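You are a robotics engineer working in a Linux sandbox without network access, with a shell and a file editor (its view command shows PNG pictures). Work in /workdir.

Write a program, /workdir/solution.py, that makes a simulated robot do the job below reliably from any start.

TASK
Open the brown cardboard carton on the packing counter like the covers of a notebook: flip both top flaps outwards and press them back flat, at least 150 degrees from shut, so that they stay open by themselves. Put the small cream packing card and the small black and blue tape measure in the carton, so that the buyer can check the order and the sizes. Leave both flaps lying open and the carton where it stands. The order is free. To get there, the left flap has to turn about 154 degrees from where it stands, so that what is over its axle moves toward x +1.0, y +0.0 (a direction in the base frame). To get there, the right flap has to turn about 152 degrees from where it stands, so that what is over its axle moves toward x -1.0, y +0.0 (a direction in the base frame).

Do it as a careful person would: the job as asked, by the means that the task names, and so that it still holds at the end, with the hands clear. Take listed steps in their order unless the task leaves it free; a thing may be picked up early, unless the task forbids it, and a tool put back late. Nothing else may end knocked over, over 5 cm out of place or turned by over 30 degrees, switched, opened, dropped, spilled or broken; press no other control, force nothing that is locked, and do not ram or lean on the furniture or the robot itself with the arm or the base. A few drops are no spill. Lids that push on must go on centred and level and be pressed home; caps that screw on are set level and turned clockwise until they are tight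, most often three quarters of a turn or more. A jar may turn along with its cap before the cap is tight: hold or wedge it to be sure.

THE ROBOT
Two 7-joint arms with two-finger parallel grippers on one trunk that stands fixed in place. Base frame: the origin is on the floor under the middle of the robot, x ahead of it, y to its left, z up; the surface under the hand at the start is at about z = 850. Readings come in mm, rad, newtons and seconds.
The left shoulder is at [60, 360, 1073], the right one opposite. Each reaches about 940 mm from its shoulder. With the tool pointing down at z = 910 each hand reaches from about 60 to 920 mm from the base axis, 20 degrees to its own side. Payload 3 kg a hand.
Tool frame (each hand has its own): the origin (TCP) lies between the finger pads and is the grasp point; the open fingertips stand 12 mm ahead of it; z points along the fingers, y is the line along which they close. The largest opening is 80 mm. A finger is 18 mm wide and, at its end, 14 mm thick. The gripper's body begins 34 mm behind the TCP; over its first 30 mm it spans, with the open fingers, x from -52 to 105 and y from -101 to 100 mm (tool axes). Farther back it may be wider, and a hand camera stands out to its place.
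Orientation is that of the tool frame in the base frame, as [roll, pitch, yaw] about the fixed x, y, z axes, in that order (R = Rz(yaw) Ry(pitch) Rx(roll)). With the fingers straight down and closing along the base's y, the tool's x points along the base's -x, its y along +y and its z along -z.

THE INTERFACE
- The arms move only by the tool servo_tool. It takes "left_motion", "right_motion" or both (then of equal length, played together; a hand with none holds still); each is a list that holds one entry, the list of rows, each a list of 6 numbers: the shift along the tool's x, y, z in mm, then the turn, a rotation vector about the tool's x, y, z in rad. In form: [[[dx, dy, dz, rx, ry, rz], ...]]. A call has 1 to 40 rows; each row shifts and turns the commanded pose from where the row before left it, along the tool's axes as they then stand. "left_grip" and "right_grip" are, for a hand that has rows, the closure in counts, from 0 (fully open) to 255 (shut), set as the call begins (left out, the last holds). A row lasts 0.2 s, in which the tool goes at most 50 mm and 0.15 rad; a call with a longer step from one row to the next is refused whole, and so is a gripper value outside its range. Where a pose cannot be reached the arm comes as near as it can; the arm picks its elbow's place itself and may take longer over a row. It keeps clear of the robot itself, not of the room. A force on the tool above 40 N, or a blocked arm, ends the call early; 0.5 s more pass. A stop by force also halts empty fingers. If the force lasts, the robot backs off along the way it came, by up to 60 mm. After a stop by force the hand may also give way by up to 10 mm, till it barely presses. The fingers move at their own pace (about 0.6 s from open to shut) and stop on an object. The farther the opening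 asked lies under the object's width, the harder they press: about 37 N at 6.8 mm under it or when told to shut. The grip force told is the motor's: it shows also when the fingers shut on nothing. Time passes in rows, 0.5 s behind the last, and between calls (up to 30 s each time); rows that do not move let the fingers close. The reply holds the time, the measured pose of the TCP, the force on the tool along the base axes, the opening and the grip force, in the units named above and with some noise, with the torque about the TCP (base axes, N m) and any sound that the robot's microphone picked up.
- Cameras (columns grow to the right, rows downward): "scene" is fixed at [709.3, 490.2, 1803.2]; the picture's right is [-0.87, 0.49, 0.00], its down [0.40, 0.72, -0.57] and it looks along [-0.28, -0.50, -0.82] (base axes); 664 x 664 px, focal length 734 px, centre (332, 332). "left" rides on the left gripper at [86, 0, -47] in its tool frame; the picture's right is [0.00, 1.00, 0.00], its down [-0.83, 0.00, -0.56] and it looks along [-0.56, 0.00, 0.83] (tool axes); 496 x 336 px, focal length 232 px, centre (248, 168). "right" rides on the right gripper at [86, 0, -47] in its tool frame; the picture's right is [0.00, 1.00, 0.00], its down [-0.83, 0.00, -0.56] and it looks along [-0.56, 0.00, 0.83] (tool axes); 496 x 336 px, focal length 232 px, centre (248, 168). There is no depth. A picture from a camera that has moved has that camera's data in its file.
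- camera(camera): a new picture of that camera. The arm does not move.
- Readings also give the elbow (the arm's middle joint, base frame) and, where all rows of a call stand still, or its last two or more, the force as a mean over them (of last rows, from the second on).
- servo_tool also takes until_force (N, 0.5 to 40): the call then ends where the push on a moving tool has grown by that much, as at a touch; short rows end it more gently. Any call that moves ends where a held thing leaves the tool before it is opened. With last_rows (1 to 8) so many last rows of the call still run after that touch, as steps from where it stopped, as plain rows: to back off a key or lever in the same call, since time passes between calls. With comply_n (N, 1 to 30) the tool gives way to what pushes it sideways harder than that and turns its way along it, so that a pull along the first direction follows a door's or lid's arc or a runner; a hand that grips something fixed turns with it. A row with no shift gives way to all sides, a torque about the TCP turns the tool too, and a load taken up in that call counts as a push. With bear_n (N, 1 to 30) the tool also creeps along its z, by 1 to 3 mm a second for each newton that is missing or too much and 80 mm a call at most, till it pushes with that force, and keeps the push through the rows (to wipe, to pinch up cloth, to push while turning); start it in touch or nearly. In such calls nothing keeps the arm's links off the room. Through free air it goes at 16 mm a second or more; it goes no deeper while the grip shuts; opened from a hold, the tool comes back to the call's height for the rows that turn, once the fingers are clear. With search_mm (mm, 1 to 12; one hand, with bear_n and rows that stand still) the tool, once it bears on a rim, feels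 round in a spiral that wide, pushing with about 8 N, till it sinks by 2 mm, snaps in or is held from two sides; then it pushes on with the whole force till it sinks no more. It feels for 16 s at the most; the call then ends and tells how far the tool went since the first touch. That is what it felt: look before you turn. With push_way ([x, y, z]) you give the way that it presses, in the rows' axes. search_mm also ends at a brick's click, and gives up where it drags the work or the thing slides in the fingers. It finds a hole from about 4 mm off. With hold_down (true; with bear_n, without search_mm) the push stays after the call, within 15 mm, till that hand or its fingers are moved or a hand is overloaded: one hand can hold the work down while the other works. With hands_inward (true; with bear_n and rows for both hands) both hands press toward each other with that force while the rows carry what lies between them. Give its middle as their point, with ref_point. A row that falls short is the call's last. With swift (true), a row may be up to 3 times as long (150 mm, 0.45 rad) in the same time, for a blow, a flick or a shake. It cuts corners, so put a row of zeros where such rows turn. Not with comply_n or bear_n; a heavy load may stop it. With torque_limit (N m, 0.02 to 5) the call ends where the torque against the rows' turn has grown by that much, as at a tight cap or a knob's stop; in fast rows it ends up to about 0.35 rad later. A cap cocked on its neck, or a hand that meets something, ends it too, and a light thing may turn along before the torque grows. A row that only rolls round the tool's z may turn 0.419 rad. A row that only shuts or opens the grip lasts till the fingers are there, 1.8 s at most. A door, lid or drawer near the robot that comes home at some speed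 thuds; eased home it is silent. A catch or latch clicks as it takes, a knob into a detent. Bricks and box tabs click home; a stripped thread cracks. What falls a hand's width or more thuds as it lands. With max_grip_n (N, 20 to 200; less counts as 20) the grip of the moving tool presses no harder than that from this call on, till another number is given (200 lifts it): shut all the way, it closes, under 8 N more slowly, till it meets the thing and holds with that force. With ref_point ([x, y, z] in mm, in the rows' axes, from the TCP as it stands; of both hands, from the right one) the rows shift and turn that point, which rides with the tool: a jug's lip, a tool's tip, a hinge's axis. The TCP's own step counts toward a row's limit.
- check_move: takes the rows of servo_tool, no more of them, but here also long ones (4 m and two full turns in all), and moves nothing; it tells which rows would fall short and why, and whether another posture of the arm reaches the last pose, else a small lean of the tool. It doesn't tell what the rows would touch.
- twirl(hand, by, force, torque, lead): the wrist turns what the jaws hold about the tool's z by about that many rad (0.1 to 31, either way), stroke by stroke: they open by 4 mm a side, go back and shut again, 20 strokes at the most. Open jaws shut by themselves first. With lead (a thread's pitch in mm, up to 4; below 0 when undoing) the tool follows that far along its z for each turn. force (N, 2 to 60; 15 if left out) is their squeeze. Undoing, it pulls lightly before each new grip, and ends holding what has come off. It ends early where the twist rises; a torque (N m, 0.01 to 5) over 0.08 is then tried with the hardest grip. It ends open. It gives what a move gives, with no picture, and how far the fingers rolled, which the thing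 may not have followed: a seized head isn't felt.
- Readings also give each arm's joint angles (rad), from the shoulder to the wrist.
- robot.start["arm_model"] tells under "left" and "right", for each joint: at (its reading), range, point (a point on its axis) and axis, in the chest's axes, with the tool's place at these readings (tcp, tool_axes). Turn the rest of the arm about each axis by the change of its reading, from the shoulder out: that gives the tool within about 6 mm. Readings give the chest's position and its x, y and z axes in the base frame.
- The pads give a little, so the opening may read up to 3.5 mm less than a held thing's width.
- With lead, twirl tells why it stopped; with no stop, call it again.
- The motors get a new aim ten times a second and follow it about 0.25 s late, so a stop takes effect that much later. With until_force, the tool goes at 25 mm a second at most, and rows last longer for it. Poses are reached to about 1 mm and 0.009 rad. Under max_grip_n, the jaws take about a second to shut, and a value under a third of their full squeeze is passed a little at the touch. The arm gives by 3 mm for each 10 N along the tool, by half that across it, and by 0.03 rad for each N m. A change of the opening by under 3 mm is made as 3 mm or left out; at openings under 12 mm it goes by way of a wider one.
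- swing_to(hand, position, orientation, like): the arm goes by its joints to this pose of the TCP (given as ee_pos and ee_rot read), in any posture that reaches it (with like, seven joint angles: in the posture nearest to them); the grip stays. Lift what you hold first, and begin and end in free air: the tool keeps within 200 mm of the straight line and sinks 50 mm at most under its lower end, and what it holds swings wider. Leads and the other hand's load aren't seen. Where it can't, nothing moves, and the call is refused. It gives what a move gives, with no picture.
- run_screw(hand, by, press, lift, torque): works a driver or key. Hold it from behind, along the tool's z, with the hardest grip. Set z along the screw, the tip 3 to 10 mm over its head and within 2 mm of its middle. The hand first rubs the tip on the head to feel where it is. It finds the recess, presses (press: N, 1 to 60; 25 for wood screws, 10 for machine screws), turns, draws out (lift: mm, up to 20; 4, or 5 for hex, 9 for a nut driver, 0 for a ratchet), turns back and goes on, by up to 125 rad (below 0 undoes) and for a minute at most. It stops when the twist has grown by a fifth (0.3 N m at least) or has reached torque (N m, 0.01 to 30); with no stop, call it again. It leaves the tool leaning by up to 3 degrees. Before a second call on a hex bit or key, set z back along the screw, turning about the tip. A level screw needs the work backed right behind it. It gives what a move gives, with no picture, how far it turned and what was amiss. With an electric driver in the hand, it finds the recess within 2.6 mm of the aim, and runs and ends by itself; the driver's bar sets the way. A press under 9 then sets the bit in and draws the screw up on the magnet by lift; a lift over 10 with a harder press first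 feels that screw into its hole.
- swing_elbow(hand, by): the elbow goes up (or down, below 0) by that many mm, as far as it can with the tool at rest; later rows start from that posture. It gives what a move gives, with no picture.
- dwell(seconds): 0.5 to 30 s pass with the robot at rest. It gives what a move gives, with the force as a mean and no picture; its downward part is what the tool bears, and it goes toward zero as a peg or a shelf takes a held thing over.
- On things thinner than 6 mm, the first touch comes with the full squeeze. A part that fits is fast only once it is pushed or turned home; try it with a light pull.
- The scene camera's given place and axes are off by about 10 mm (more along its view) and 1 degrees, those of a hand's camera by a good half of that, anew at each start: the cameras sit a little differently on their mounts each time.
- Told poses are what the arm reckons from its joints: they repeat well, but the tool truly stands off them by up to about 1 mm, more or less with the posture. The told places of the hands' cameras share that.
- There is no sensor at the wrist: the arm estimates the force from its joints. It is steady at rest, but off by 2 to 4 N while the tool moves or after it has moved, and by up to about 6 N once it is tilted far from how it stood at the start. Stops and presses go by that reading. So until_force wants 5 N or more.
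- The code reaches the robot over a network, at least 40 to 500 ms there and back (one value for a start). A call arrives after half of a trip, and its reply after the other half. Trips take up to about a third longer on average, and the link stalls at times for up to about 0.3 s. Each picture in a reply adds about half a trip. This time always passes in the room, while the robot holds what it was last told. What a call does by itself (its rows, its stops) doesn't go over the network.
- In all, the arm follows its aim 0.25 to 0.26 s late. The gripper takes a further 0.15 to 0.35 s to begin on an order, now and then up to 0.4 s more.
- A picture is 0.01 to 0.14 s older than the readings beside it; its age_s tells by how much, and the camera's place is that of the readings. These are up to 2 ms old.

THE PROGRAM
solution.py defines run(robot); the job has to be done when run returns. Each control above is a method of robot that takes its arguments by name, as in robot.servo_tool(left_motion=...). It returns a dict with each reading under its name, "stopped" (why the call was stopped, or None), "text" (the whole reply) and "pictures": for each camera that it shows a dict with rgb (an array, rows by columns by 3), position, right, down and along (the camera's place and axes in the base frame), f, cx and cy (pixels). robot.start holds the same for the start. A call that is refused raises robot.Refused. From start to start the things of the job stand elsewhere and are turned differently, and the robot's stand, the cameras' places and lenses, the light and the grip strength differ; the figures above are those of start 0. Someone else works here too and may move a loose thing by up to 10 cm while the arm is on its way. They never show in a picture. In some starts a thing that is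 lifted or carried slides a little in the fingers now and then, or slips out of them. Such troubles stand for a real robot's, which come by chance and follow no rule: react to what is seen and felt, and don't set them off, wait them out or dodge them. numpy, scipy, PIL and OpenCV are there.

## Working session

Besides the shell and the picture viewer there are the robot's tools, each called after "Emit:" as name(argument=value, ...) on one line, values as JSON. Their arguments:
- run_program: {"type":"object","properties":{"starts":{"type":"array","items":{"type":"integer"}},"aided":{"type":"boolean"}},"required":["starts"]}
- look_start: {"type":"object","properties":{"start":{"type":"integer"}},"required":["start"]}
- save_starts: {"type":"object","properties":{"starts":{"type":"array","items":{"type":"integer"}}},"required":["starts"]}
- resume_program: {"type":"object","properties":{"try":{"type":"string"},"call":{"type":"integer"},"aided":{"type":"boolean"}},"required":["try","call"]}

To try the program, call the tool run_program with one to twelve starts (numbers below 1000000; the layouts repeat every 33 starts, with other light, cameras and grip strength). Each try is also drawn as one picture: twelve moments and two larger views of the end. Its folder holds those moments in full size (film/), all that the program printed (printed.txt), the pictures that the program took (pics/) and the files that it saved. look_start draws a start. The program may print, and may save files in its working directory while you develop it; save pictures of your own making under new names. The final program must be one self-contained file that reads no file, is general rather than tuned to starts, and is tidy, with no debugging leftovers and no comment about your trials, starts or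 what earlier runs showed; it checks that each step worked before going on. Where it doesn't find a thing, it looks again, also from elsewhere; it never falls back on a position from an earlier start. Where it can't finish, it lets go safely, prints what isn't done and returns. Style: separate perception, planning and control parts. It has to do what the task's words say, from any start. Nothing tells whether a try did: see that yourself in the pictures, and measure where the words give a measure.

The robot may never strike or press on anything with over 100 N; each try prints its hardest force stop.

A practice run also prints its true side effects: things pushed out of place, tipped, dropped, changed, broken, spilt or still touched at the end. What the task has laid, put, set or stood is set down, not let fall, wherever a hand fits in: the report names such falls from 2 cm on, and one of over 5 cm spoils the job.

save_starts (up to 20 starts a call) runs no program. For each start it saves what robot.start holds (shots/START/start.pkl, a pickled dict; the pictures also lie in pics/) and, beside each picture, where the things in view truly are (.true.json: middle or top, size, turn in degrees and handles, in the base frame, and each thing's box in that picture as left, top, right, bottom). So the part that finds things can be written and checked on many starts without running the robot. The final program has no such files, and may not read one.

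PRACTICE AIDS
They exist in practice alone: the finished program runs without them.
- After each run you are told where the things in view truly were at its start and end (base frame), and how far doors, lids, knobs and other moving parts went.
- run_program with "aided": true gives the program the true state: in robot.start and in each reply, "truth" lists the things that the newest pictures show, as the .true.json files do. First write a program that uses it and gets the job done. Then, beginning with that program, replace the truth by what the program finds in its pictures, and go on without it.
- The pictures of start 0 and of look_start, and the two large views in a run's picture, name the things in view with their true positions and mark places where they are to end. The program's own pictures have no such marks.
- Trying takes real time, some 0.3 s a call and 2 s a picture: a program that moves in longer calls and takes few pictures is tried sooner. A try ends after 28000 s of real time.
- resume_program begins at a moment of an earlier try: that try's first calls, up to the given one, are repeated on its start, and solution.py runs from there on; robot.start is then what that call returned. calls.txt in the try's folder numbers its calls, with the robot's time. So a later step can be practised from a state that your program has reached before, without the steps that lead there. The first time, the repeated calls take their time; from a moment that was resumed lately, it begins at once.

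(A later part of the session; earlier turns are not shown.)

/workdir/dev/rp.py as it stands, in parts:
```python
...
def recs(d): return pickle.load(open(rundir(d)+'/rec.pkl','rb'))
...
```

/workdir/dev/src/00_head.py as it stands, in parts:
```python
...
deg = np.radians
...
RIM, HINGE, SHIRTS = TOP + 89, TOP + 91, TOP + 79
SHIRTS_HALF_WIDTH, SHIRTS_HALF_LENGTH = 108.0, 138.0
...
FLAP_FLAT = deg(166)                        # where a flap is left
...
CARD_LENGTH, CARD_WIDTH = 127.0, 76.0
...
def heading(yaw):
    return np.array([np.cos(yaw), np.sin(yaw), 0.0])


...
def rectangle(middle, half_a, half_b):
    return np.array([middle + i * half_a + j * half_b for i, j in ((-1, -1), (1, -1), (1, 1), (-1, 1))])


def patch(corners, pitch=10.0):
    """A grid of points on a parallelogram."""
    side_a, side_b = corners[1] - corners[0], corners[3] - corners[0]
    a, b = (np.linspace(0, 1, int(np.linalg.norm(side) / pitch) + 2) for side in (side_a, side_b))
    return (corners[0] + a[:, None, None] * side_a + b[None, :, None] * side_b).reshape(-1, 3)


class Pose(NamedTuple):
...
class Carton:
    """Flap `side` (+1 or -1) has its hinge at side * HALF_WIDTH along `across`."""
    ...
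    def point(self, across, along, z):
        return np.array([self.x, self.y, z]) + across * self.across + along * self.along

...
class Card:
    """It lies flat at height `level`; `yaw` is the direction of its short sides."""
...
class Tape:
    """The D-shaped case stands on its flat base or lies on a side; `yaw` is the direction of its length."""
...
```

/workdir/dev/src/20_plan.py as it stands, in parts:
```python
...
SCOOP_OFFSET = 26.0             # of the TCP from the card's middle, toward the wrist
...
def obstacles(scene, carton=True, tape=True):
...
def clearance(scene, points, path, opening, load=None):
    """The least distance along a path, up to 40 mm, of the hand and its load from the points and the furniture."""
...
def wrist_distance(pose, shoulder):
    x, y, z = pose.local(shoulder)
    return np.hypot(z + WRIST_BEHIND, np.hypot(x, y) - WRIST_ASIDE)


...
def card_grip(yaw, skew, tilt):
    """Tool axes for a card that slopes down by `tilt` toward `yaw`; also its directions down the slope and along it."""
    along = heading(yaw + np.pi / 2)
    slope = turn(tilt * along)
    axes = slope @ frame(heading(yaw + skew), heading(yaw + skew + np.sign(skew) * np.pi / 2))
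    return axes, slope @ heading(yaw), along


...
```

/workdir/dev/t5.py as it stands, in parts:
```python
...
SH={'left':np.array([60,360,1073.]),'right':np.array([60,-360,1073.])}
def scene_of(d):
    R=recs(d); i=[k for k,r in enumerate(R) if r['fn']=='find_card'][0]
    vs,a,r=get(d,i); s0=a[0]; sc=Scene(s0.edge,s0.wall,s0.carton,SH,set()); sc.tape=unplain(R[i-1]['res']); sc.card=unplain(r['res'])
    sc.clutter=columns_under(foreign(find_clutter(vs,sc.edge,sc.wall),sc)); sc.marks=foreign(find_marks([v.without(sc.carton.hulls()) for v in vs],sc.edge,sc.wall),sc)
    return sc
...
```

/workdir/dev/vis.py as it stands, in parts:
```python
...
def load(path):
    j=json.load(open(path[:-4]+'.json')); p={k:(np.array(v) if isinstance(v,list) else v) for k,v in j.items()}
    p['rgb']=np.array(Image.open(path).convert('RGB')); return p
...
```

```bash
cd /workdir/dev/toy; cat > b.py <<'E'
import mujoco,numpy as np,sys
from multiprocessing import Pool
from scipy.spatial.transform import Rotation as R
def model(kind,dt=0.002,tc=0.004,mu=0.6):
    con='<contact selfcollide="none" internal="false" friction="%g" solref="%g 1"/>'%(mu,tc)
    el='<elasticity young="2e3" poisson="0.2" damping="0.002"/>'
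    flex={'3d':f'<flexcomp name="s" type="grid" count="4 5 2" spacing="0.068 0.068 0.016" pos="0 0 0.0125" radius="0.0045" dim="3" mass="0.2">{el}{con}</flexcomp>',
      'tri':f'<flexcomp name="s" type="grid" count="4 5 2" spacing="0.068 0.068 0.016" pos="0 0 0.0125" radius="0.0045" dim="3" mass="0.2" dof="trilinear">{el}{con}</flexcomp>',
      '2d':f'<flexcomp name="s" type="grid" count="4 5 1" spacing="0.065 0.065 0.03" pos="0 0 0.0125" radius="0.0125" dim="2" mass="0.2"><edge equality="true"/>{con}</flexcomp>',
      'box':f'<geom type="box" size=".11 .14 .0125" pos="0 0 .0125" friction="{mu}"/>'}[kind]
    pads=''.join(f'<geom type="box" size="{s}" pos="{p}" friction="1.5" solimp="0.95 0.99 0.001" contype="2" conaffinity="4"/>' for s,p in (("0.0085 0.004 0.0085","0 0.0055 0.003"),("0.003 0.002 0.003","0.0055 0.002 0.0085"),("0.003 0.002 0.003","-0.0055 0.002 0.0085"),("0.003 0.002 0.0035","0.0055 0.002 -0.002"),("0.003 0.002 0.0035","-0.0055 0.002 -0.002")))
    f=lambda n,q:f'<body quat="{q}" gravcomp="1"><inertial pos="0 0 0" mass="0.1" diaginertia="1e-5 1e-5 1e-5"/><joint name="{n}" type="slide" axis="0 1 0" range="0 0.04" armature="0.1" damping="5"/>{pads}</body>'
    return mujoco.MjModel.from_xml_string(f'''<mujoco><option timestep="{dt}" cone="elliptic" impratio="10" integrator="implicitfast"/>
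<default><geom solref="{tc} 1"/></default><worldbody><geom type="plane" size="1 1 .1"/>{flex}
<body name="h" mocap="true" pos="0 0 1">{f("a","1 0 0 0")}{f("b","0 0 0 1")}</body>
<body name="c"><freejoint name="c"/><geom type="box" size=".038 .0635 .0005" mass="0.005" friction="0.4" contype="5" conaffinity="3"/></body></worldbody>
<equality><joint joint1="a" joint2="b" solref="0.005 1" solimp="0.95 0.99 0.001"/></equality><actuator><position joint="a" kp="5000" kv="40" forcerange="-37 37"/><position joint="b" kp="5000" kv="40" forcerange="-37 37"/></actuator></mujoco>''')
def trial(args):
    kind,tilt,gap,opening,n,kw=args; rng=np.random.default_rng(1)
    m=model(kind,**kw); d=mujoco.MjData(m); a=m.joint('c').qposadr[0]; v=m.joint('c').dofadr[0]; ja,jb=m.joint('a').qposadr[0],m.joint('b').qposadr[0]; dt=m.opt.timestep
    d.qpos[a:a+3]=[0.5,0,0.001]
    for _ in range(500): mujoco.mj_step(m,d)
    q0=d.qpos.copy(); top=0.025 if kind=='box' else d.flexvert_xpos[:,2].max()+m.flex_radius[0]; out=[]; jit=np.abs(d.qvel).max()
    for i in range(n):
        mujoco.mj_resetData(m,d); d.qpos[:]=q0
        r=R.from_euler('zyz',[rng.normal()*.03,np.radians(tilt),rng.uniform(0,6.28)]); c=r.apply([[x,y,0] for x in(-.038,.038) for y in(-.0635,.0635)])
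        p=np.array([*rng.uniform(-.025,.025,2),top+0.003-c[:,2].min()]); d.qpos[a:a+3]=p; d.qpos[a+3:a+7]=r.as_quat()[[3,0,1,2]]
        sk=np.radians(rng.uniform(30,45)); z=np.array([np.cos(sk),np.sin(sk),0]); y=np.array([0,0,1.]); H=r.as_matrix()@np.column_stack([np.cross(y,z),y,z])
        hp=p+r.apply([-.038+rng.uniform(.007,.014),-.026,0]); d.mocap_pos[0]=hp; d.mocap_quat[0]=R.from_matrix(H).as_quat()[[3,0,1,2]]
        d.qpos[ja]=d.qpos[jb]=0.0004; d.ctrl[:]=-0.01
        for k in range(int(.2/dt)):
            dz=(gap/1000-0.003)*dt/.2; d.mocap_pos[0,2]+=dz; d.qpos[a+2]+=dz; mujoco.mj_step(m,d)
        for k in range(int(.1/dt)): mujoco.mj_step(m,d)
        w=(d.qpos[ja]+d.qpos[jb])*1000; z0=d.qpos[a+2]; e=0
        for k in range(int(.9/dt)):
            d.ctrl[:]=min(opening/2000,-0.007+0.067*k*dt); mujoco.mj_step(m,d); e=max(e,d.qpos[a+2]-z0+d.qvel[v:v+3]@d.qvel[v:v+3]/2/9.81)
        mv=(d.qpos[a:a+3]-p)@r.as_matrix()*1000; stuck=min([cc.dist for cc in d.contact if m.geom('c' if 0 else m.ngeom-1).id in (cc.geom1,cc.geom2)]+[0])<-0.001
        out.append((e*1000,stuck,mv[0],mv[2],w))
    o=np.array(out); return f'{kind} tilt {tilt} gap {gap} open {opening} {kw} jitter {jit:.3f}: w {o[:,4].mean():.2f} kicks>3 {(o[:,0]>3).sum()} max {o[:,0].max():.0f} stuck {int(o[:,1].sum())}/{n} slide {np.percentile(o[:,2],[50,90]).round()}'
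if __name__=='__main__':
    jobs=[(k,60,g,14,30,{}) for k in ('box','tri','3d','2d') for g in (-1,3)]
    with Pool() as P:
        for s in P.imap(trial,jobs): print(s,flush=True)
E
nproc; timeout 550 python3 b.py 2>&1 | grep -v "^$" | uniq -w 30 | head -40; rm -f MUJOCO_LOG.TXT
```

```text
2
box tilt 60 gap -1 open 14 {} jitter 0.000: w 0.09 kicks>3 0 max 0 stuck 0/30 slide [4. 5.]
box tilt 60 gap 3 open 14 {} jitter 0.000: w 0.09 kicks>3 0 max 0 stuck 0/30 slide [3. 4.]
tri tilt 60 gap -1 open 14 {} jitter 0.000: w 0.09 kicks>3 0 max 1 stuck 0/30 slide [4. 5.]
tri tilt 60 gap 3 open 14 {} jitter 0.000: w 0.09 kicks>3 0 max 0 stuck 0/30 slide [3. 4.]
3d tilt 60 gap -1 open 14 {} jitter 0.000: w 0.09 kicks>3 0 max 1 stuck 0/30 slide [4. 5.]
3d tilt 60 gap 3 open 14 {} jitter 0.000: w 0.09 kicks>3 0 max 0 stuck 0/30 slide [3. 4.]
2d tilt 60 gap -1 open 14 {} jitter 0.000: w 0.09 kicks>3 0 max 2 stuck 0/30 slide [4. 4.]
2d tilt 60 gap 3 open 14 {} jitter 0.000: w 0.09 kicks>3 1 max 13 stuck 0/30 slide [3. 4.]
```

```bash
cd /workdir; python3 - <<'E'
import json,glob,numpy as np
for s in (0,1,2,3,9,12):
    seen={}
    for f in sorted(glob.glob(f'shots/{s}/pics/*.true.json')):
        j=json.load(open(f)); j=j if isinstance(j,list) else j['things']
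        for t in j:
            if 'bagged' in t['name']: seen[t['centre'][2]]=t
            if 'carton' in t['name']: c=t
    a=np.radians(c['yaw']); A=np.array([[np.cos(a),-np.sin(a)],[np.sin(a),np.cos(a)]])
    for z,t in sorted(seen.items()):
        P=np.array(t['corners']); print(s,z,t['top_z'],np.column_stack([((P[:,:2]-t['centre'][:2])@A).round(),P[:,2]]).astype(int).tolist())
E
```

```text
0 917.0 930.0 [[95, -139, 909], [99, 133, 909], [-95, 138, 923], [-103, -136, 908]]
1 892.0 905.0 [[99, -139, 894], [101, 139, 889], [-98, 138, 900], [-105, -137, 890]]
1 917.0 930.0 [[94, -140, 909], [99, 132, 909], [-94, 139, 923], [-105, -135, 908]]
2 867.0 880.0 [[100, -132, 858], [97, 141, 858], [-100, 138, 858], [-101, -139, 868]]
2 892.0 905.0 [[100, -139, 894], [100, 139, 889], [-98, 137, 900], [-104, -138, 890]]
2 917.0 930.0 [[95, -139, 909], [99, 133, 909], [-95, 138, 923], [-103, -136, 908]]
3 867.0 880.0 [[100, -132, 858], [97, 141, 858], [-100, 138, 858], [-100, -140, 868]]
3 892.0 905.0 [[100, -139, 894], [99, 140, 889], [-98, 137, 900], [-104, -138, 890]]
3 917.0 930.0 [[96, -138, 909], [99, 134, 909], [-95, 137, 923], [-103, -136, 908]]
9 867.0 880.0 [[99, -133, 858], [98, 141, 858], [-99, 139, 858], [-103, -138, 868]]
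9 892.0 905.0 [[99, -141, 894], [100, 138, 889], [-98, 137, 900], [-104, -137, 890]]
9 917.0 930.0 [[94, -140, 909], [100, 132, 909], [-93, 138, 923], [-104, -137, 908]]
12 917.0 930.0 [[100, 132, 909], [-93, 138, 923], [-104, -136, 908], [95, -140, 909]]
```

```bash
cd /workdir/dev/toy; python3 - <<'E'
s=open('b.py').read()
s=s.replace("""      'box':f'""","""      'soft':f'<body pos="0 0 .0125"><freejoint/><geom type="box" size=".105 .138 .0125" mass="0.2" friction="{mu}" solref="0.02 1" priority="1"/></body>',
      'free':f'<body pos="0 0 .0125"><freejoint/><geom type="box" size=".105 .138 .0125" mass="0.2" friction="{mu}"/></body>',
      'mesh':f'<body pos="0 0 .0125"><freejoint/><geom type="mesh" mesh="m" mass="0.2" friction="{mu}"/></body>',
      'softmesh':f'<body pos="0 0 .0125"><freejoint/><geom type="mesh" mesh="m" mass="0.2" friction="{mu}" solref="0.02 1" priority="1"/></body>',
      'box':f'""")
s=s.replace("<default>","<asset><mesh name=\"m\" vertex=\"{verts}\"/></asset><default>")
s=s.replace("    pads=","    verts=' '.join(f'{x*a} {y*b} {z*c}' for x in(-1,1) for y in(-1,1) for z in(-1,1) for a,b,c in((.095,.128,.0125),(.105,.138,.005)))\n    pads=")
s=s.replace("0.025 if kind=='box'","0.025 if m.nflex==0").replace("for k in ('box','tri','3d','2d') for g in (-1,3)]","for k in ('soft','free','mesh','softmesh') for g in (-1,3)]").replace(",14,30,{})",",14,100,{})")
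open('b.py','w').write(s)
E
timeout 550 python3 b.py 2>&1 | grep -v "^$" | uniq -w 30 | head -40; rm -f MUJOCO_LOG.TXT
```

```text
soft tilt 60 gap -1 open 14 {} jitter 0.000: w 0.08 kicks>3 0 max 0 stuck 0/100 slide [4. 5.]
soft tilt 60 gap 3 open 14 {} jitter 0.000: w 0.09 kicks>3 0 max 0 stuck 0/100 slide [3. 4.]
free tilt 60 gap -1 open 14 {} jitter 0.000: w 0.09 kicks>3 0 max 0 stuck 0/100 slide [4. 5.]
free tilt 60 gap 3 open 14 {} jitter 0.000: w 0.09 kicks>3 0 max 0 stuck 0/100 slide [3. 4.]
mesh tilt 60 gap -1 open 14 {} jitter 0.006: w 0.09 kicks>3 0 max 1 stuck 0/100 slide [4. 5.]
mesh tilt 60 gap 3 open 14 {} jitter 0.006: w 0.09 kicks>3 0 max 0 stuck 0/100 slide [3. 4.]
softmesh tilt 60 gap -1 open 14 {} jitter 0.001: w 0.08 kicks>3 0 max 0 stuck 0/100 slide [4. 5.]
softmesh tilt 60 gap 3 open 14 {} jitter 0.001: w 0.09 kicks>3 0 max 0 stuck 0/100 slide [3. 5.]
```

```bash
cd /workdir/dev; cat > t11.py <<'E'
import sys; sys.argv=sys.argv[:1]
__name__='x'; exec(open('/workdir/dev/t10.py').read())
sc=scene_of('024_start12'); R=recs('024_start12')
sc.carton=Carton(663.3,-38.2,deg(-70),FLAP_FLAT,FLAP_FLAT); sc.tape=Tape(604,-126,deg(20),SHIRTS,True); carton=sc.carton
points=np.concatenate([obstacles(sc),patch(rectangle(carton.point(0,0,SHIRTS),SHIRTS_HALF_WIDTH*carton.across,SHIRTS_HALF_LENGTH*carton.along),15)])
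skew=deg(30)
for tilt in (25,30,35,40,45):
    out=[]
    for yaw,across,along in itertools.product(deg(np.arange(45,136,7.5)),(-60,-45,-30,-15),(-100,-110,-120,-130,-140)):
        goal = Card(*carton.point(across, along, 0)[:2], carton.yaw + yaw, SHIRTS)
        axes, slope, sideways = card_grip(goal.yaw, skew, deg(tilt))
        foot = goal.middle + CARD_WIDTH / 2 * heading(goal.yaw) - np.sign(skew) * SCOOP_OFFSET * sideways
        down = Pose(foot - (CARD_WIDTH - 13) * slope, axes)
        room=clearance(sc,points,[down],16)
        if room>2: out.append((along,round(room),np.degrees(yaw).round(),across,round(wrist_distance(down,SH['right'])),down.position.round().tolist(),round(goal.yaw,3)))
    print(tilt,sorted(out,reverse=True)[:3])
E
python3 t11.py
```

```text
25 []
30 [(-120, 3, np.float64(75.0), -60, 338, [516.0, -50.0, 961.0], np.float64(0.087)), (-120, 3, np.float64(68.0), -30, 331, [523.0, -76.0, 961.0], np.float64(-0.044)), (-120, 3, np.float64(68.0), -45, 334, [517.0, -62.0, 961.0], np.float64(-0.044))]
35 [(-110, 4, np.float64(60.0), -15, 334, [537.0, -85.0, 966.0], np.float64(-0.175)), (-110, 4, np.float64(60.0), -30, 336, [532.0, -71.0, 966.0], np.float64(-0.175)), (-110, 4, np.float64(53.0), -15, 332, [534.0, -82.0, 966.0], np.float64(-0.305))]
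40 [(-110, 9, np.float64(53.0), -15, 334, [537.0, -83.0, 970.0], np.float64(-0.305)), (-110, 9, np.float64(53.0), -30, 337, [532.0, -69.0, 970.0], np.float64(-0.305)), (-110, 9, np.float64(53.0), -45, 340, [527.0, -55.0, 970.0], np.float64(-0.305))]
45 [(-100, 5, np.float64(60.0), -60, 357, [538.0, -40.0, 974.0], np.float64(-0.175)), (-100, 5, np.float64(53.0), -15, 347, [550.0, -81.0, 974.0], np.float64(-0.305)), (-100, 5, np.float64(53.0), -30, 350, [545.0, -67.0, 974.0], np.float64(-0.305))]
```

```bash
cd /workdir; ls; ls dev dev/src; wc -l dev/src/*; cat dev/mk.sh; cat dev/src/00_head.py
```

```text
dev
pics
runs
shots
solution.py
start0
dev:
a.png
b.png
debug.py
e1.py
e10.py
e11.py
e2.py
e3.py
e4.py
e5.py
e6.py
e7.py
e8.py
e9.py
k1.py
kin.py
lib.py
ls.py
m0.png
m12.png
m24.png
m36.png
mk.sh
mx.sh
old
rp.py
src
sub.py
summ.py
t1.py
t10.py
t11.py
t2.py
t3.py
t4.py
t5.py
t6.py
t7.py
t8.py
t9.py
toy
vis.py
x0.py
x1.py
xl.py

dev/src:
00_head.py
10_view.py
11_things.py
12_room.py
20_plan.py
30_control.py
40_job.py
  264 dev/src/00_head.py
  150 dev/src/10_view.py
  254 dev/src/11_things.py
   93 dev/src/12_room.py
  372 dev/src/20_plan.py
  109 dev/src/30_control.py
  281 dev/src/40_job.py
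 1523 total
cd /workdir; cat dev/src/*.py > solution.py; [ "$1" = clean ] || cat dev/debug.py >> solution.py; python3 -c "import ast;ast.parse(open('solution.py').read())"; wc -l solution.py
"""Open the carton and put the tape measure and the packing card in it.

The order of work is: the flap away from the tape measure, the tape measure, the other flap (which
might have covered it), the card. A flap is hooked with the shut fingers and swung over. The card is
slid part way over the counter's edge, scooped up by its faces and let down on the lower finger.

Units are mm, rad and N, in the robot's base frame unless said otherwise.
"""
import copy
import itertools
from collections import Counter
from contextlib import contextmanager
from dataclasses import dataclass, replace
from functools import partial
from typing import NamedTuple

import cv2
import numpy as np
from scipy import ndimage
from scipy.optimize import least_squares
from scipy.spatial import cKDTree
from scipy.spatial.transform import Rotation

deg = np.radians
AHEAD, LEFT, UP = np.eye(3)
HANDS = ("left", "right")

# The counter and the things of the job.
TOP = 850.0
HANDLE_DEPTH, HANDLE_TOP = 40.0, TOP - 48   # the cupboard handles below the counter's edge
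HALF_WIDTH, HALF_LENGTH = 118.5, 185.0      # the carton, across and along its hinges
RIM, HINGE, SHIRTS = TOP + 89, TOP + 91, TOP + 79
SHIRTS_HALF_WIDTH, SHIRTS_HALF_LENGTH = 108.0, 138.0
FLAP_WIDTH, FLAP_HALF_LENGTH, BOARD = 114.0, 183.0, 3.0
FLAP_FLAT = deg(166)                        # where a flap is left
FLAP_OPEN = deg(157)                        # the 150 degrees asked for, and a margin for measuring
CARD_LENGTH, CARD_WIDTH = 127.0, 76.0
TAPE_LENGTH, TAPE_THICKNESS, TAPE_HEIGHT = 72.0, 32.0, 67.0

# The hand, in its tool frame.
SHUT, WIDE = 0.0, 80.0
TIP, FINGER_HALF_WIDTH = 12.0, 9.0
CAMERA_PLACE = np.array([86.0, 0.0, -47.0])
CAMERA_PITCH = deg(34.3)
CAMERA_AXES = np.array([[0.0, -np.cos(CAMERA_PITCH), -np.sin(CAMERA_PITCH)],
                        [1.0, 0.0, 0.0],
                        [0.0, -np.sin(CAMERA_PITCH), np.cos(CAMERA_PITCH)]])
PADS = (np.array([9.0, 0.0, -2.6]) - CAMERA_PLACE) @ CAMERA_AXES    # their middle as the camera sees it, in its axes


class Setback(Exception):
    """A step did not work out; the job takes stock and goes on from what it then sees."""


class Lost(Setback):
    """The fingers hold nothing."""


# ======================================================================================
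# Geometry
# ======================================================================================

def unit(vector):
    return vector / np.linalg.norm(vector, axis=-1, keepdims=True)


def heading(yaw):
    return np.array([np.cos(yaw), np.sin(yaw), 0.0])


def folded(yaw):
    """The same line's direction, within a quarter turn of 0."""
    return (yaw + np.pi / 2) % np.pi - np.pi / 2


def turn(rotation_vector):
    return Rotation.from_rotvec(rotation_vector).as_matrix()


def frame(z, x):
    """The axes whose z is given and whose x is as near to the given one as it can be."""
    z = unit(z)
    x = unit(x - z * (x @ z))
    return np.column_stack([x, np.cross(z, x), z])


def at_height(point, z):
    return np.array([point[0], point[1], z])


def rectangle(middle, half_a, half_b):
    return np.array([middle + i * half_a + j * half_b for i, j in ((-1, -1), (1, -1), (1, 1), (-1, 1))])


def patch(corners, pitch=10.0):
    """A grid of points on a parallelogram."""
    side_a, side_b = corners[1] - corners[0], corners[3] - corners[0]
    a, b = (np.linspace(0, 1, int(np.linalg.norm(side) / pitch) + 2) for side in (side_a, side_b))
    return (corners[0] + a[:, None, None] * side_a + b[None, :, None] * side_b).reshape(-1, 3)


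class Pose(NamedTuple):
    position: np.ndarray
    axes: np.ndarray

    def shifted(self, shift):
        return Pose(self.position + shift, self.axes)

    def carried(self, thing, goal):
        """This pose, moved along with a thing that goes to its goal."""
        rotation = turn((goal.yaw - thing.yaw) * UP)
        return Pose(goal.middle + rotation @ (self.position - thing.middle), rotation @ self.axes)

    def local(self, points):
        return (points - self.position) @ self.axes

    def turn_to(self, other):
        """The rotation vector, in this pose's axes, that leads to the other's axes."""
        return Rotation.from_matrix(self.axes.T @ other.axes).as_rotvec()

    def distance(self, other):
        """A measure in mm of both shift and turn."""
        return np.linalg.norm(other.position - self.position) + 100 * np.linalg.norm(self.turn_to(other))


def in_steps(path, step, angle):
    """The poses that divide a path into steps no longer than these, without its first."""
    poses = []
    for a, b in zip(path, path[1:]):
        shift, twist = b.position - a.position, a.turn_to(b)
        count = int(max(np.linalg.norm(shift) / step, np.linalg.norm(twist) / angle)) + 1
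        poses += [Pose(a.position + shift * part, a.axes @ turn(twist * part))
                  for part in np.arange(1, count + 1) / count]
    return poses


@dataclass(frozen=True)
class Carton:
    """Flap `side` (+1 or -1) has its hinge at side * HALF_WIDTH along `across`."""
    x: float
    y: float
    yaw: float
    plus_angle: float
    minus_angle: float

    @property
    def middle(self):
        return self.point(0, 0, TOP)

    @property
    def across(self):
        return heading(self.yaw)

    @property
    def along(self):
        return heading(self.yaw + np.pi / 2)

    def point(self, across, along, z):
        return np.array([self.x, self.y, z]) + across * self.across + along * self.along

    def local(self, points):
        """Coordinates across and along, from the middle."""
        return (points - self.middle) @ np.column_stack([self.across, self.along])

    def angle(self, side):
        return self.plus_angle if side > 0 else self.minus_angle

    def with_angle(self, side, angle):
        return replace(self, **{"plus_angle" if side > 0 else "minus_angle": angle})

    def flap(self, side):
        half = FLAP_WIDTH / 2 * (UP * np.sin(self.angle(side)) - side * self.across * np.cos(self.angle(side)))
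        return rectangle(self.point(side * HALF_WIDTH, 0, HINGE) + half, half, FLAP_HALF_LENGTH * self.along)

    def holds(self, thing):
        """Whether a thing lies within the walls, and not on a flap."""
        across, along = self.local(thing.middle)
        return abs(across) < HALF_WIDTH and abs(along) < HALF_LENGTH and self.angle(across) > deg(60)

    def outline(self, z):
        return rectangle(self.point(0, 0, z), HALF_WIDTH * self.across, HALF_LENGTH * self.along)

    def hulls(self):
        return [np.concatenate([self.outline(TOP), self.outline(HINGE)]), self.flap(1), self.flap(-1)]

    def may_hide(self, point, eye):
        """False if both lie beyond the same end or side of the carton."""
        extent, both = self.local(np.concatenate(self.hulls())), self.local(np.array([point, eye]))
        return not np.any((both > extent.max(0)).all(0) | (both < extent.min(0)).all(0))

    def points(self):
        foot, rim = self.outline(TOP), self.outline(RIM)
        faces = [np.array([foot[i - 1], foot[i], rim[i], rim[i - 1]]) for i in range(4)]
        faces += [self.flap(side) + BOARD / 2 * UP for side in (-1, 1)]
        return np.concatenate([patch(face, 12.0) for face in faces])


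@dataclass(frozen=True)
class Card:
    """It lies flat at height `level`; `yaw` is the direction of its short sides."""
    x: float
    y: float
    yaw: float
    level: float

    @property
    def middle(self):
        return np.array([self.x, self.y, self.level + 0.5])

    def hull(self):
        return rectangle(self.middle, CARD_WIDTH / 2 * heading(self.yaw), CARD_LENGTH / 2 * heading(self.yaw + np.pi / 2))

    def gaps(self, points):
        """How far the points are from the card's outline, seen from above; below 0 within it."""
        local = (points - self.middle) @ np.column_stack([heading(self.yaw), heading(self.yaw + np.pi / 2)])
        return np.max(np.abs(local) - np.array([CARD_WIDTH, CARD_LENGTH]) / 2, axis=1)


@dataclass(frozen=True)
class Tape:
    """The D-shaped case stands on its flat base or lies on a side; `yaw` is the direction of its length."""
    x: float
    y: float
    yaw: float
    level: float
    upright: bool

    @property
    def middle(self):
        return np.array([self.x, self.y, self.level + (TAPE_HEIGHT if self.upright else TAPE_THICKNESS) / 2])

    def hull(self):
        circle = np.array([heading(angle) for angle in np.arange(16) * np.pi / 8])
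        case = np.concatenate([circle[:9], [(-1, -1, 0), (1, -1, 0)]]) * [TAPE_LENGTH / 2 - 1, TAPE_HEIGHT / 2, 0]
        half = np.concatenate([case + (TAPE_THICKNESS / 2 - 1) * UP, 24 * circle[::2] + (TAPE_THICKNESS / 2 + 1.5) * UP])
        sideways = heading(self.yaw + np.pi / 2)
        axes = np.array([heading(self.yaw), *((UP, sideways) if self.upright else (sideways, UP))])
        return self.middle + np.concatenate([half, half * [1, 1, -1]]) @ axes


@dataclass
class Scene:
    """What is known of the room."""
    edge: float
    wall: float
    carton: Carton
    shoulders: dict
    unseen: set                     # the things whose place is None or a guess, till they are seen again
    clutter: np.ndarray = None      # points in the other things that stand on the counter
    marks: np.ndarray = None        # points where the counter is not bare
    card: Card = None
    tape: Tape = None

    def known(self, name):
        return None if name in self.unseen else getattr(self, name)

    def guess(self, name, thing):
        setattr(self, name, thing)
        self.unseen.add(name)

    def packed(self, name):
        return name not in self.unseen and self.carton.holds(getattr(self, name))
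```

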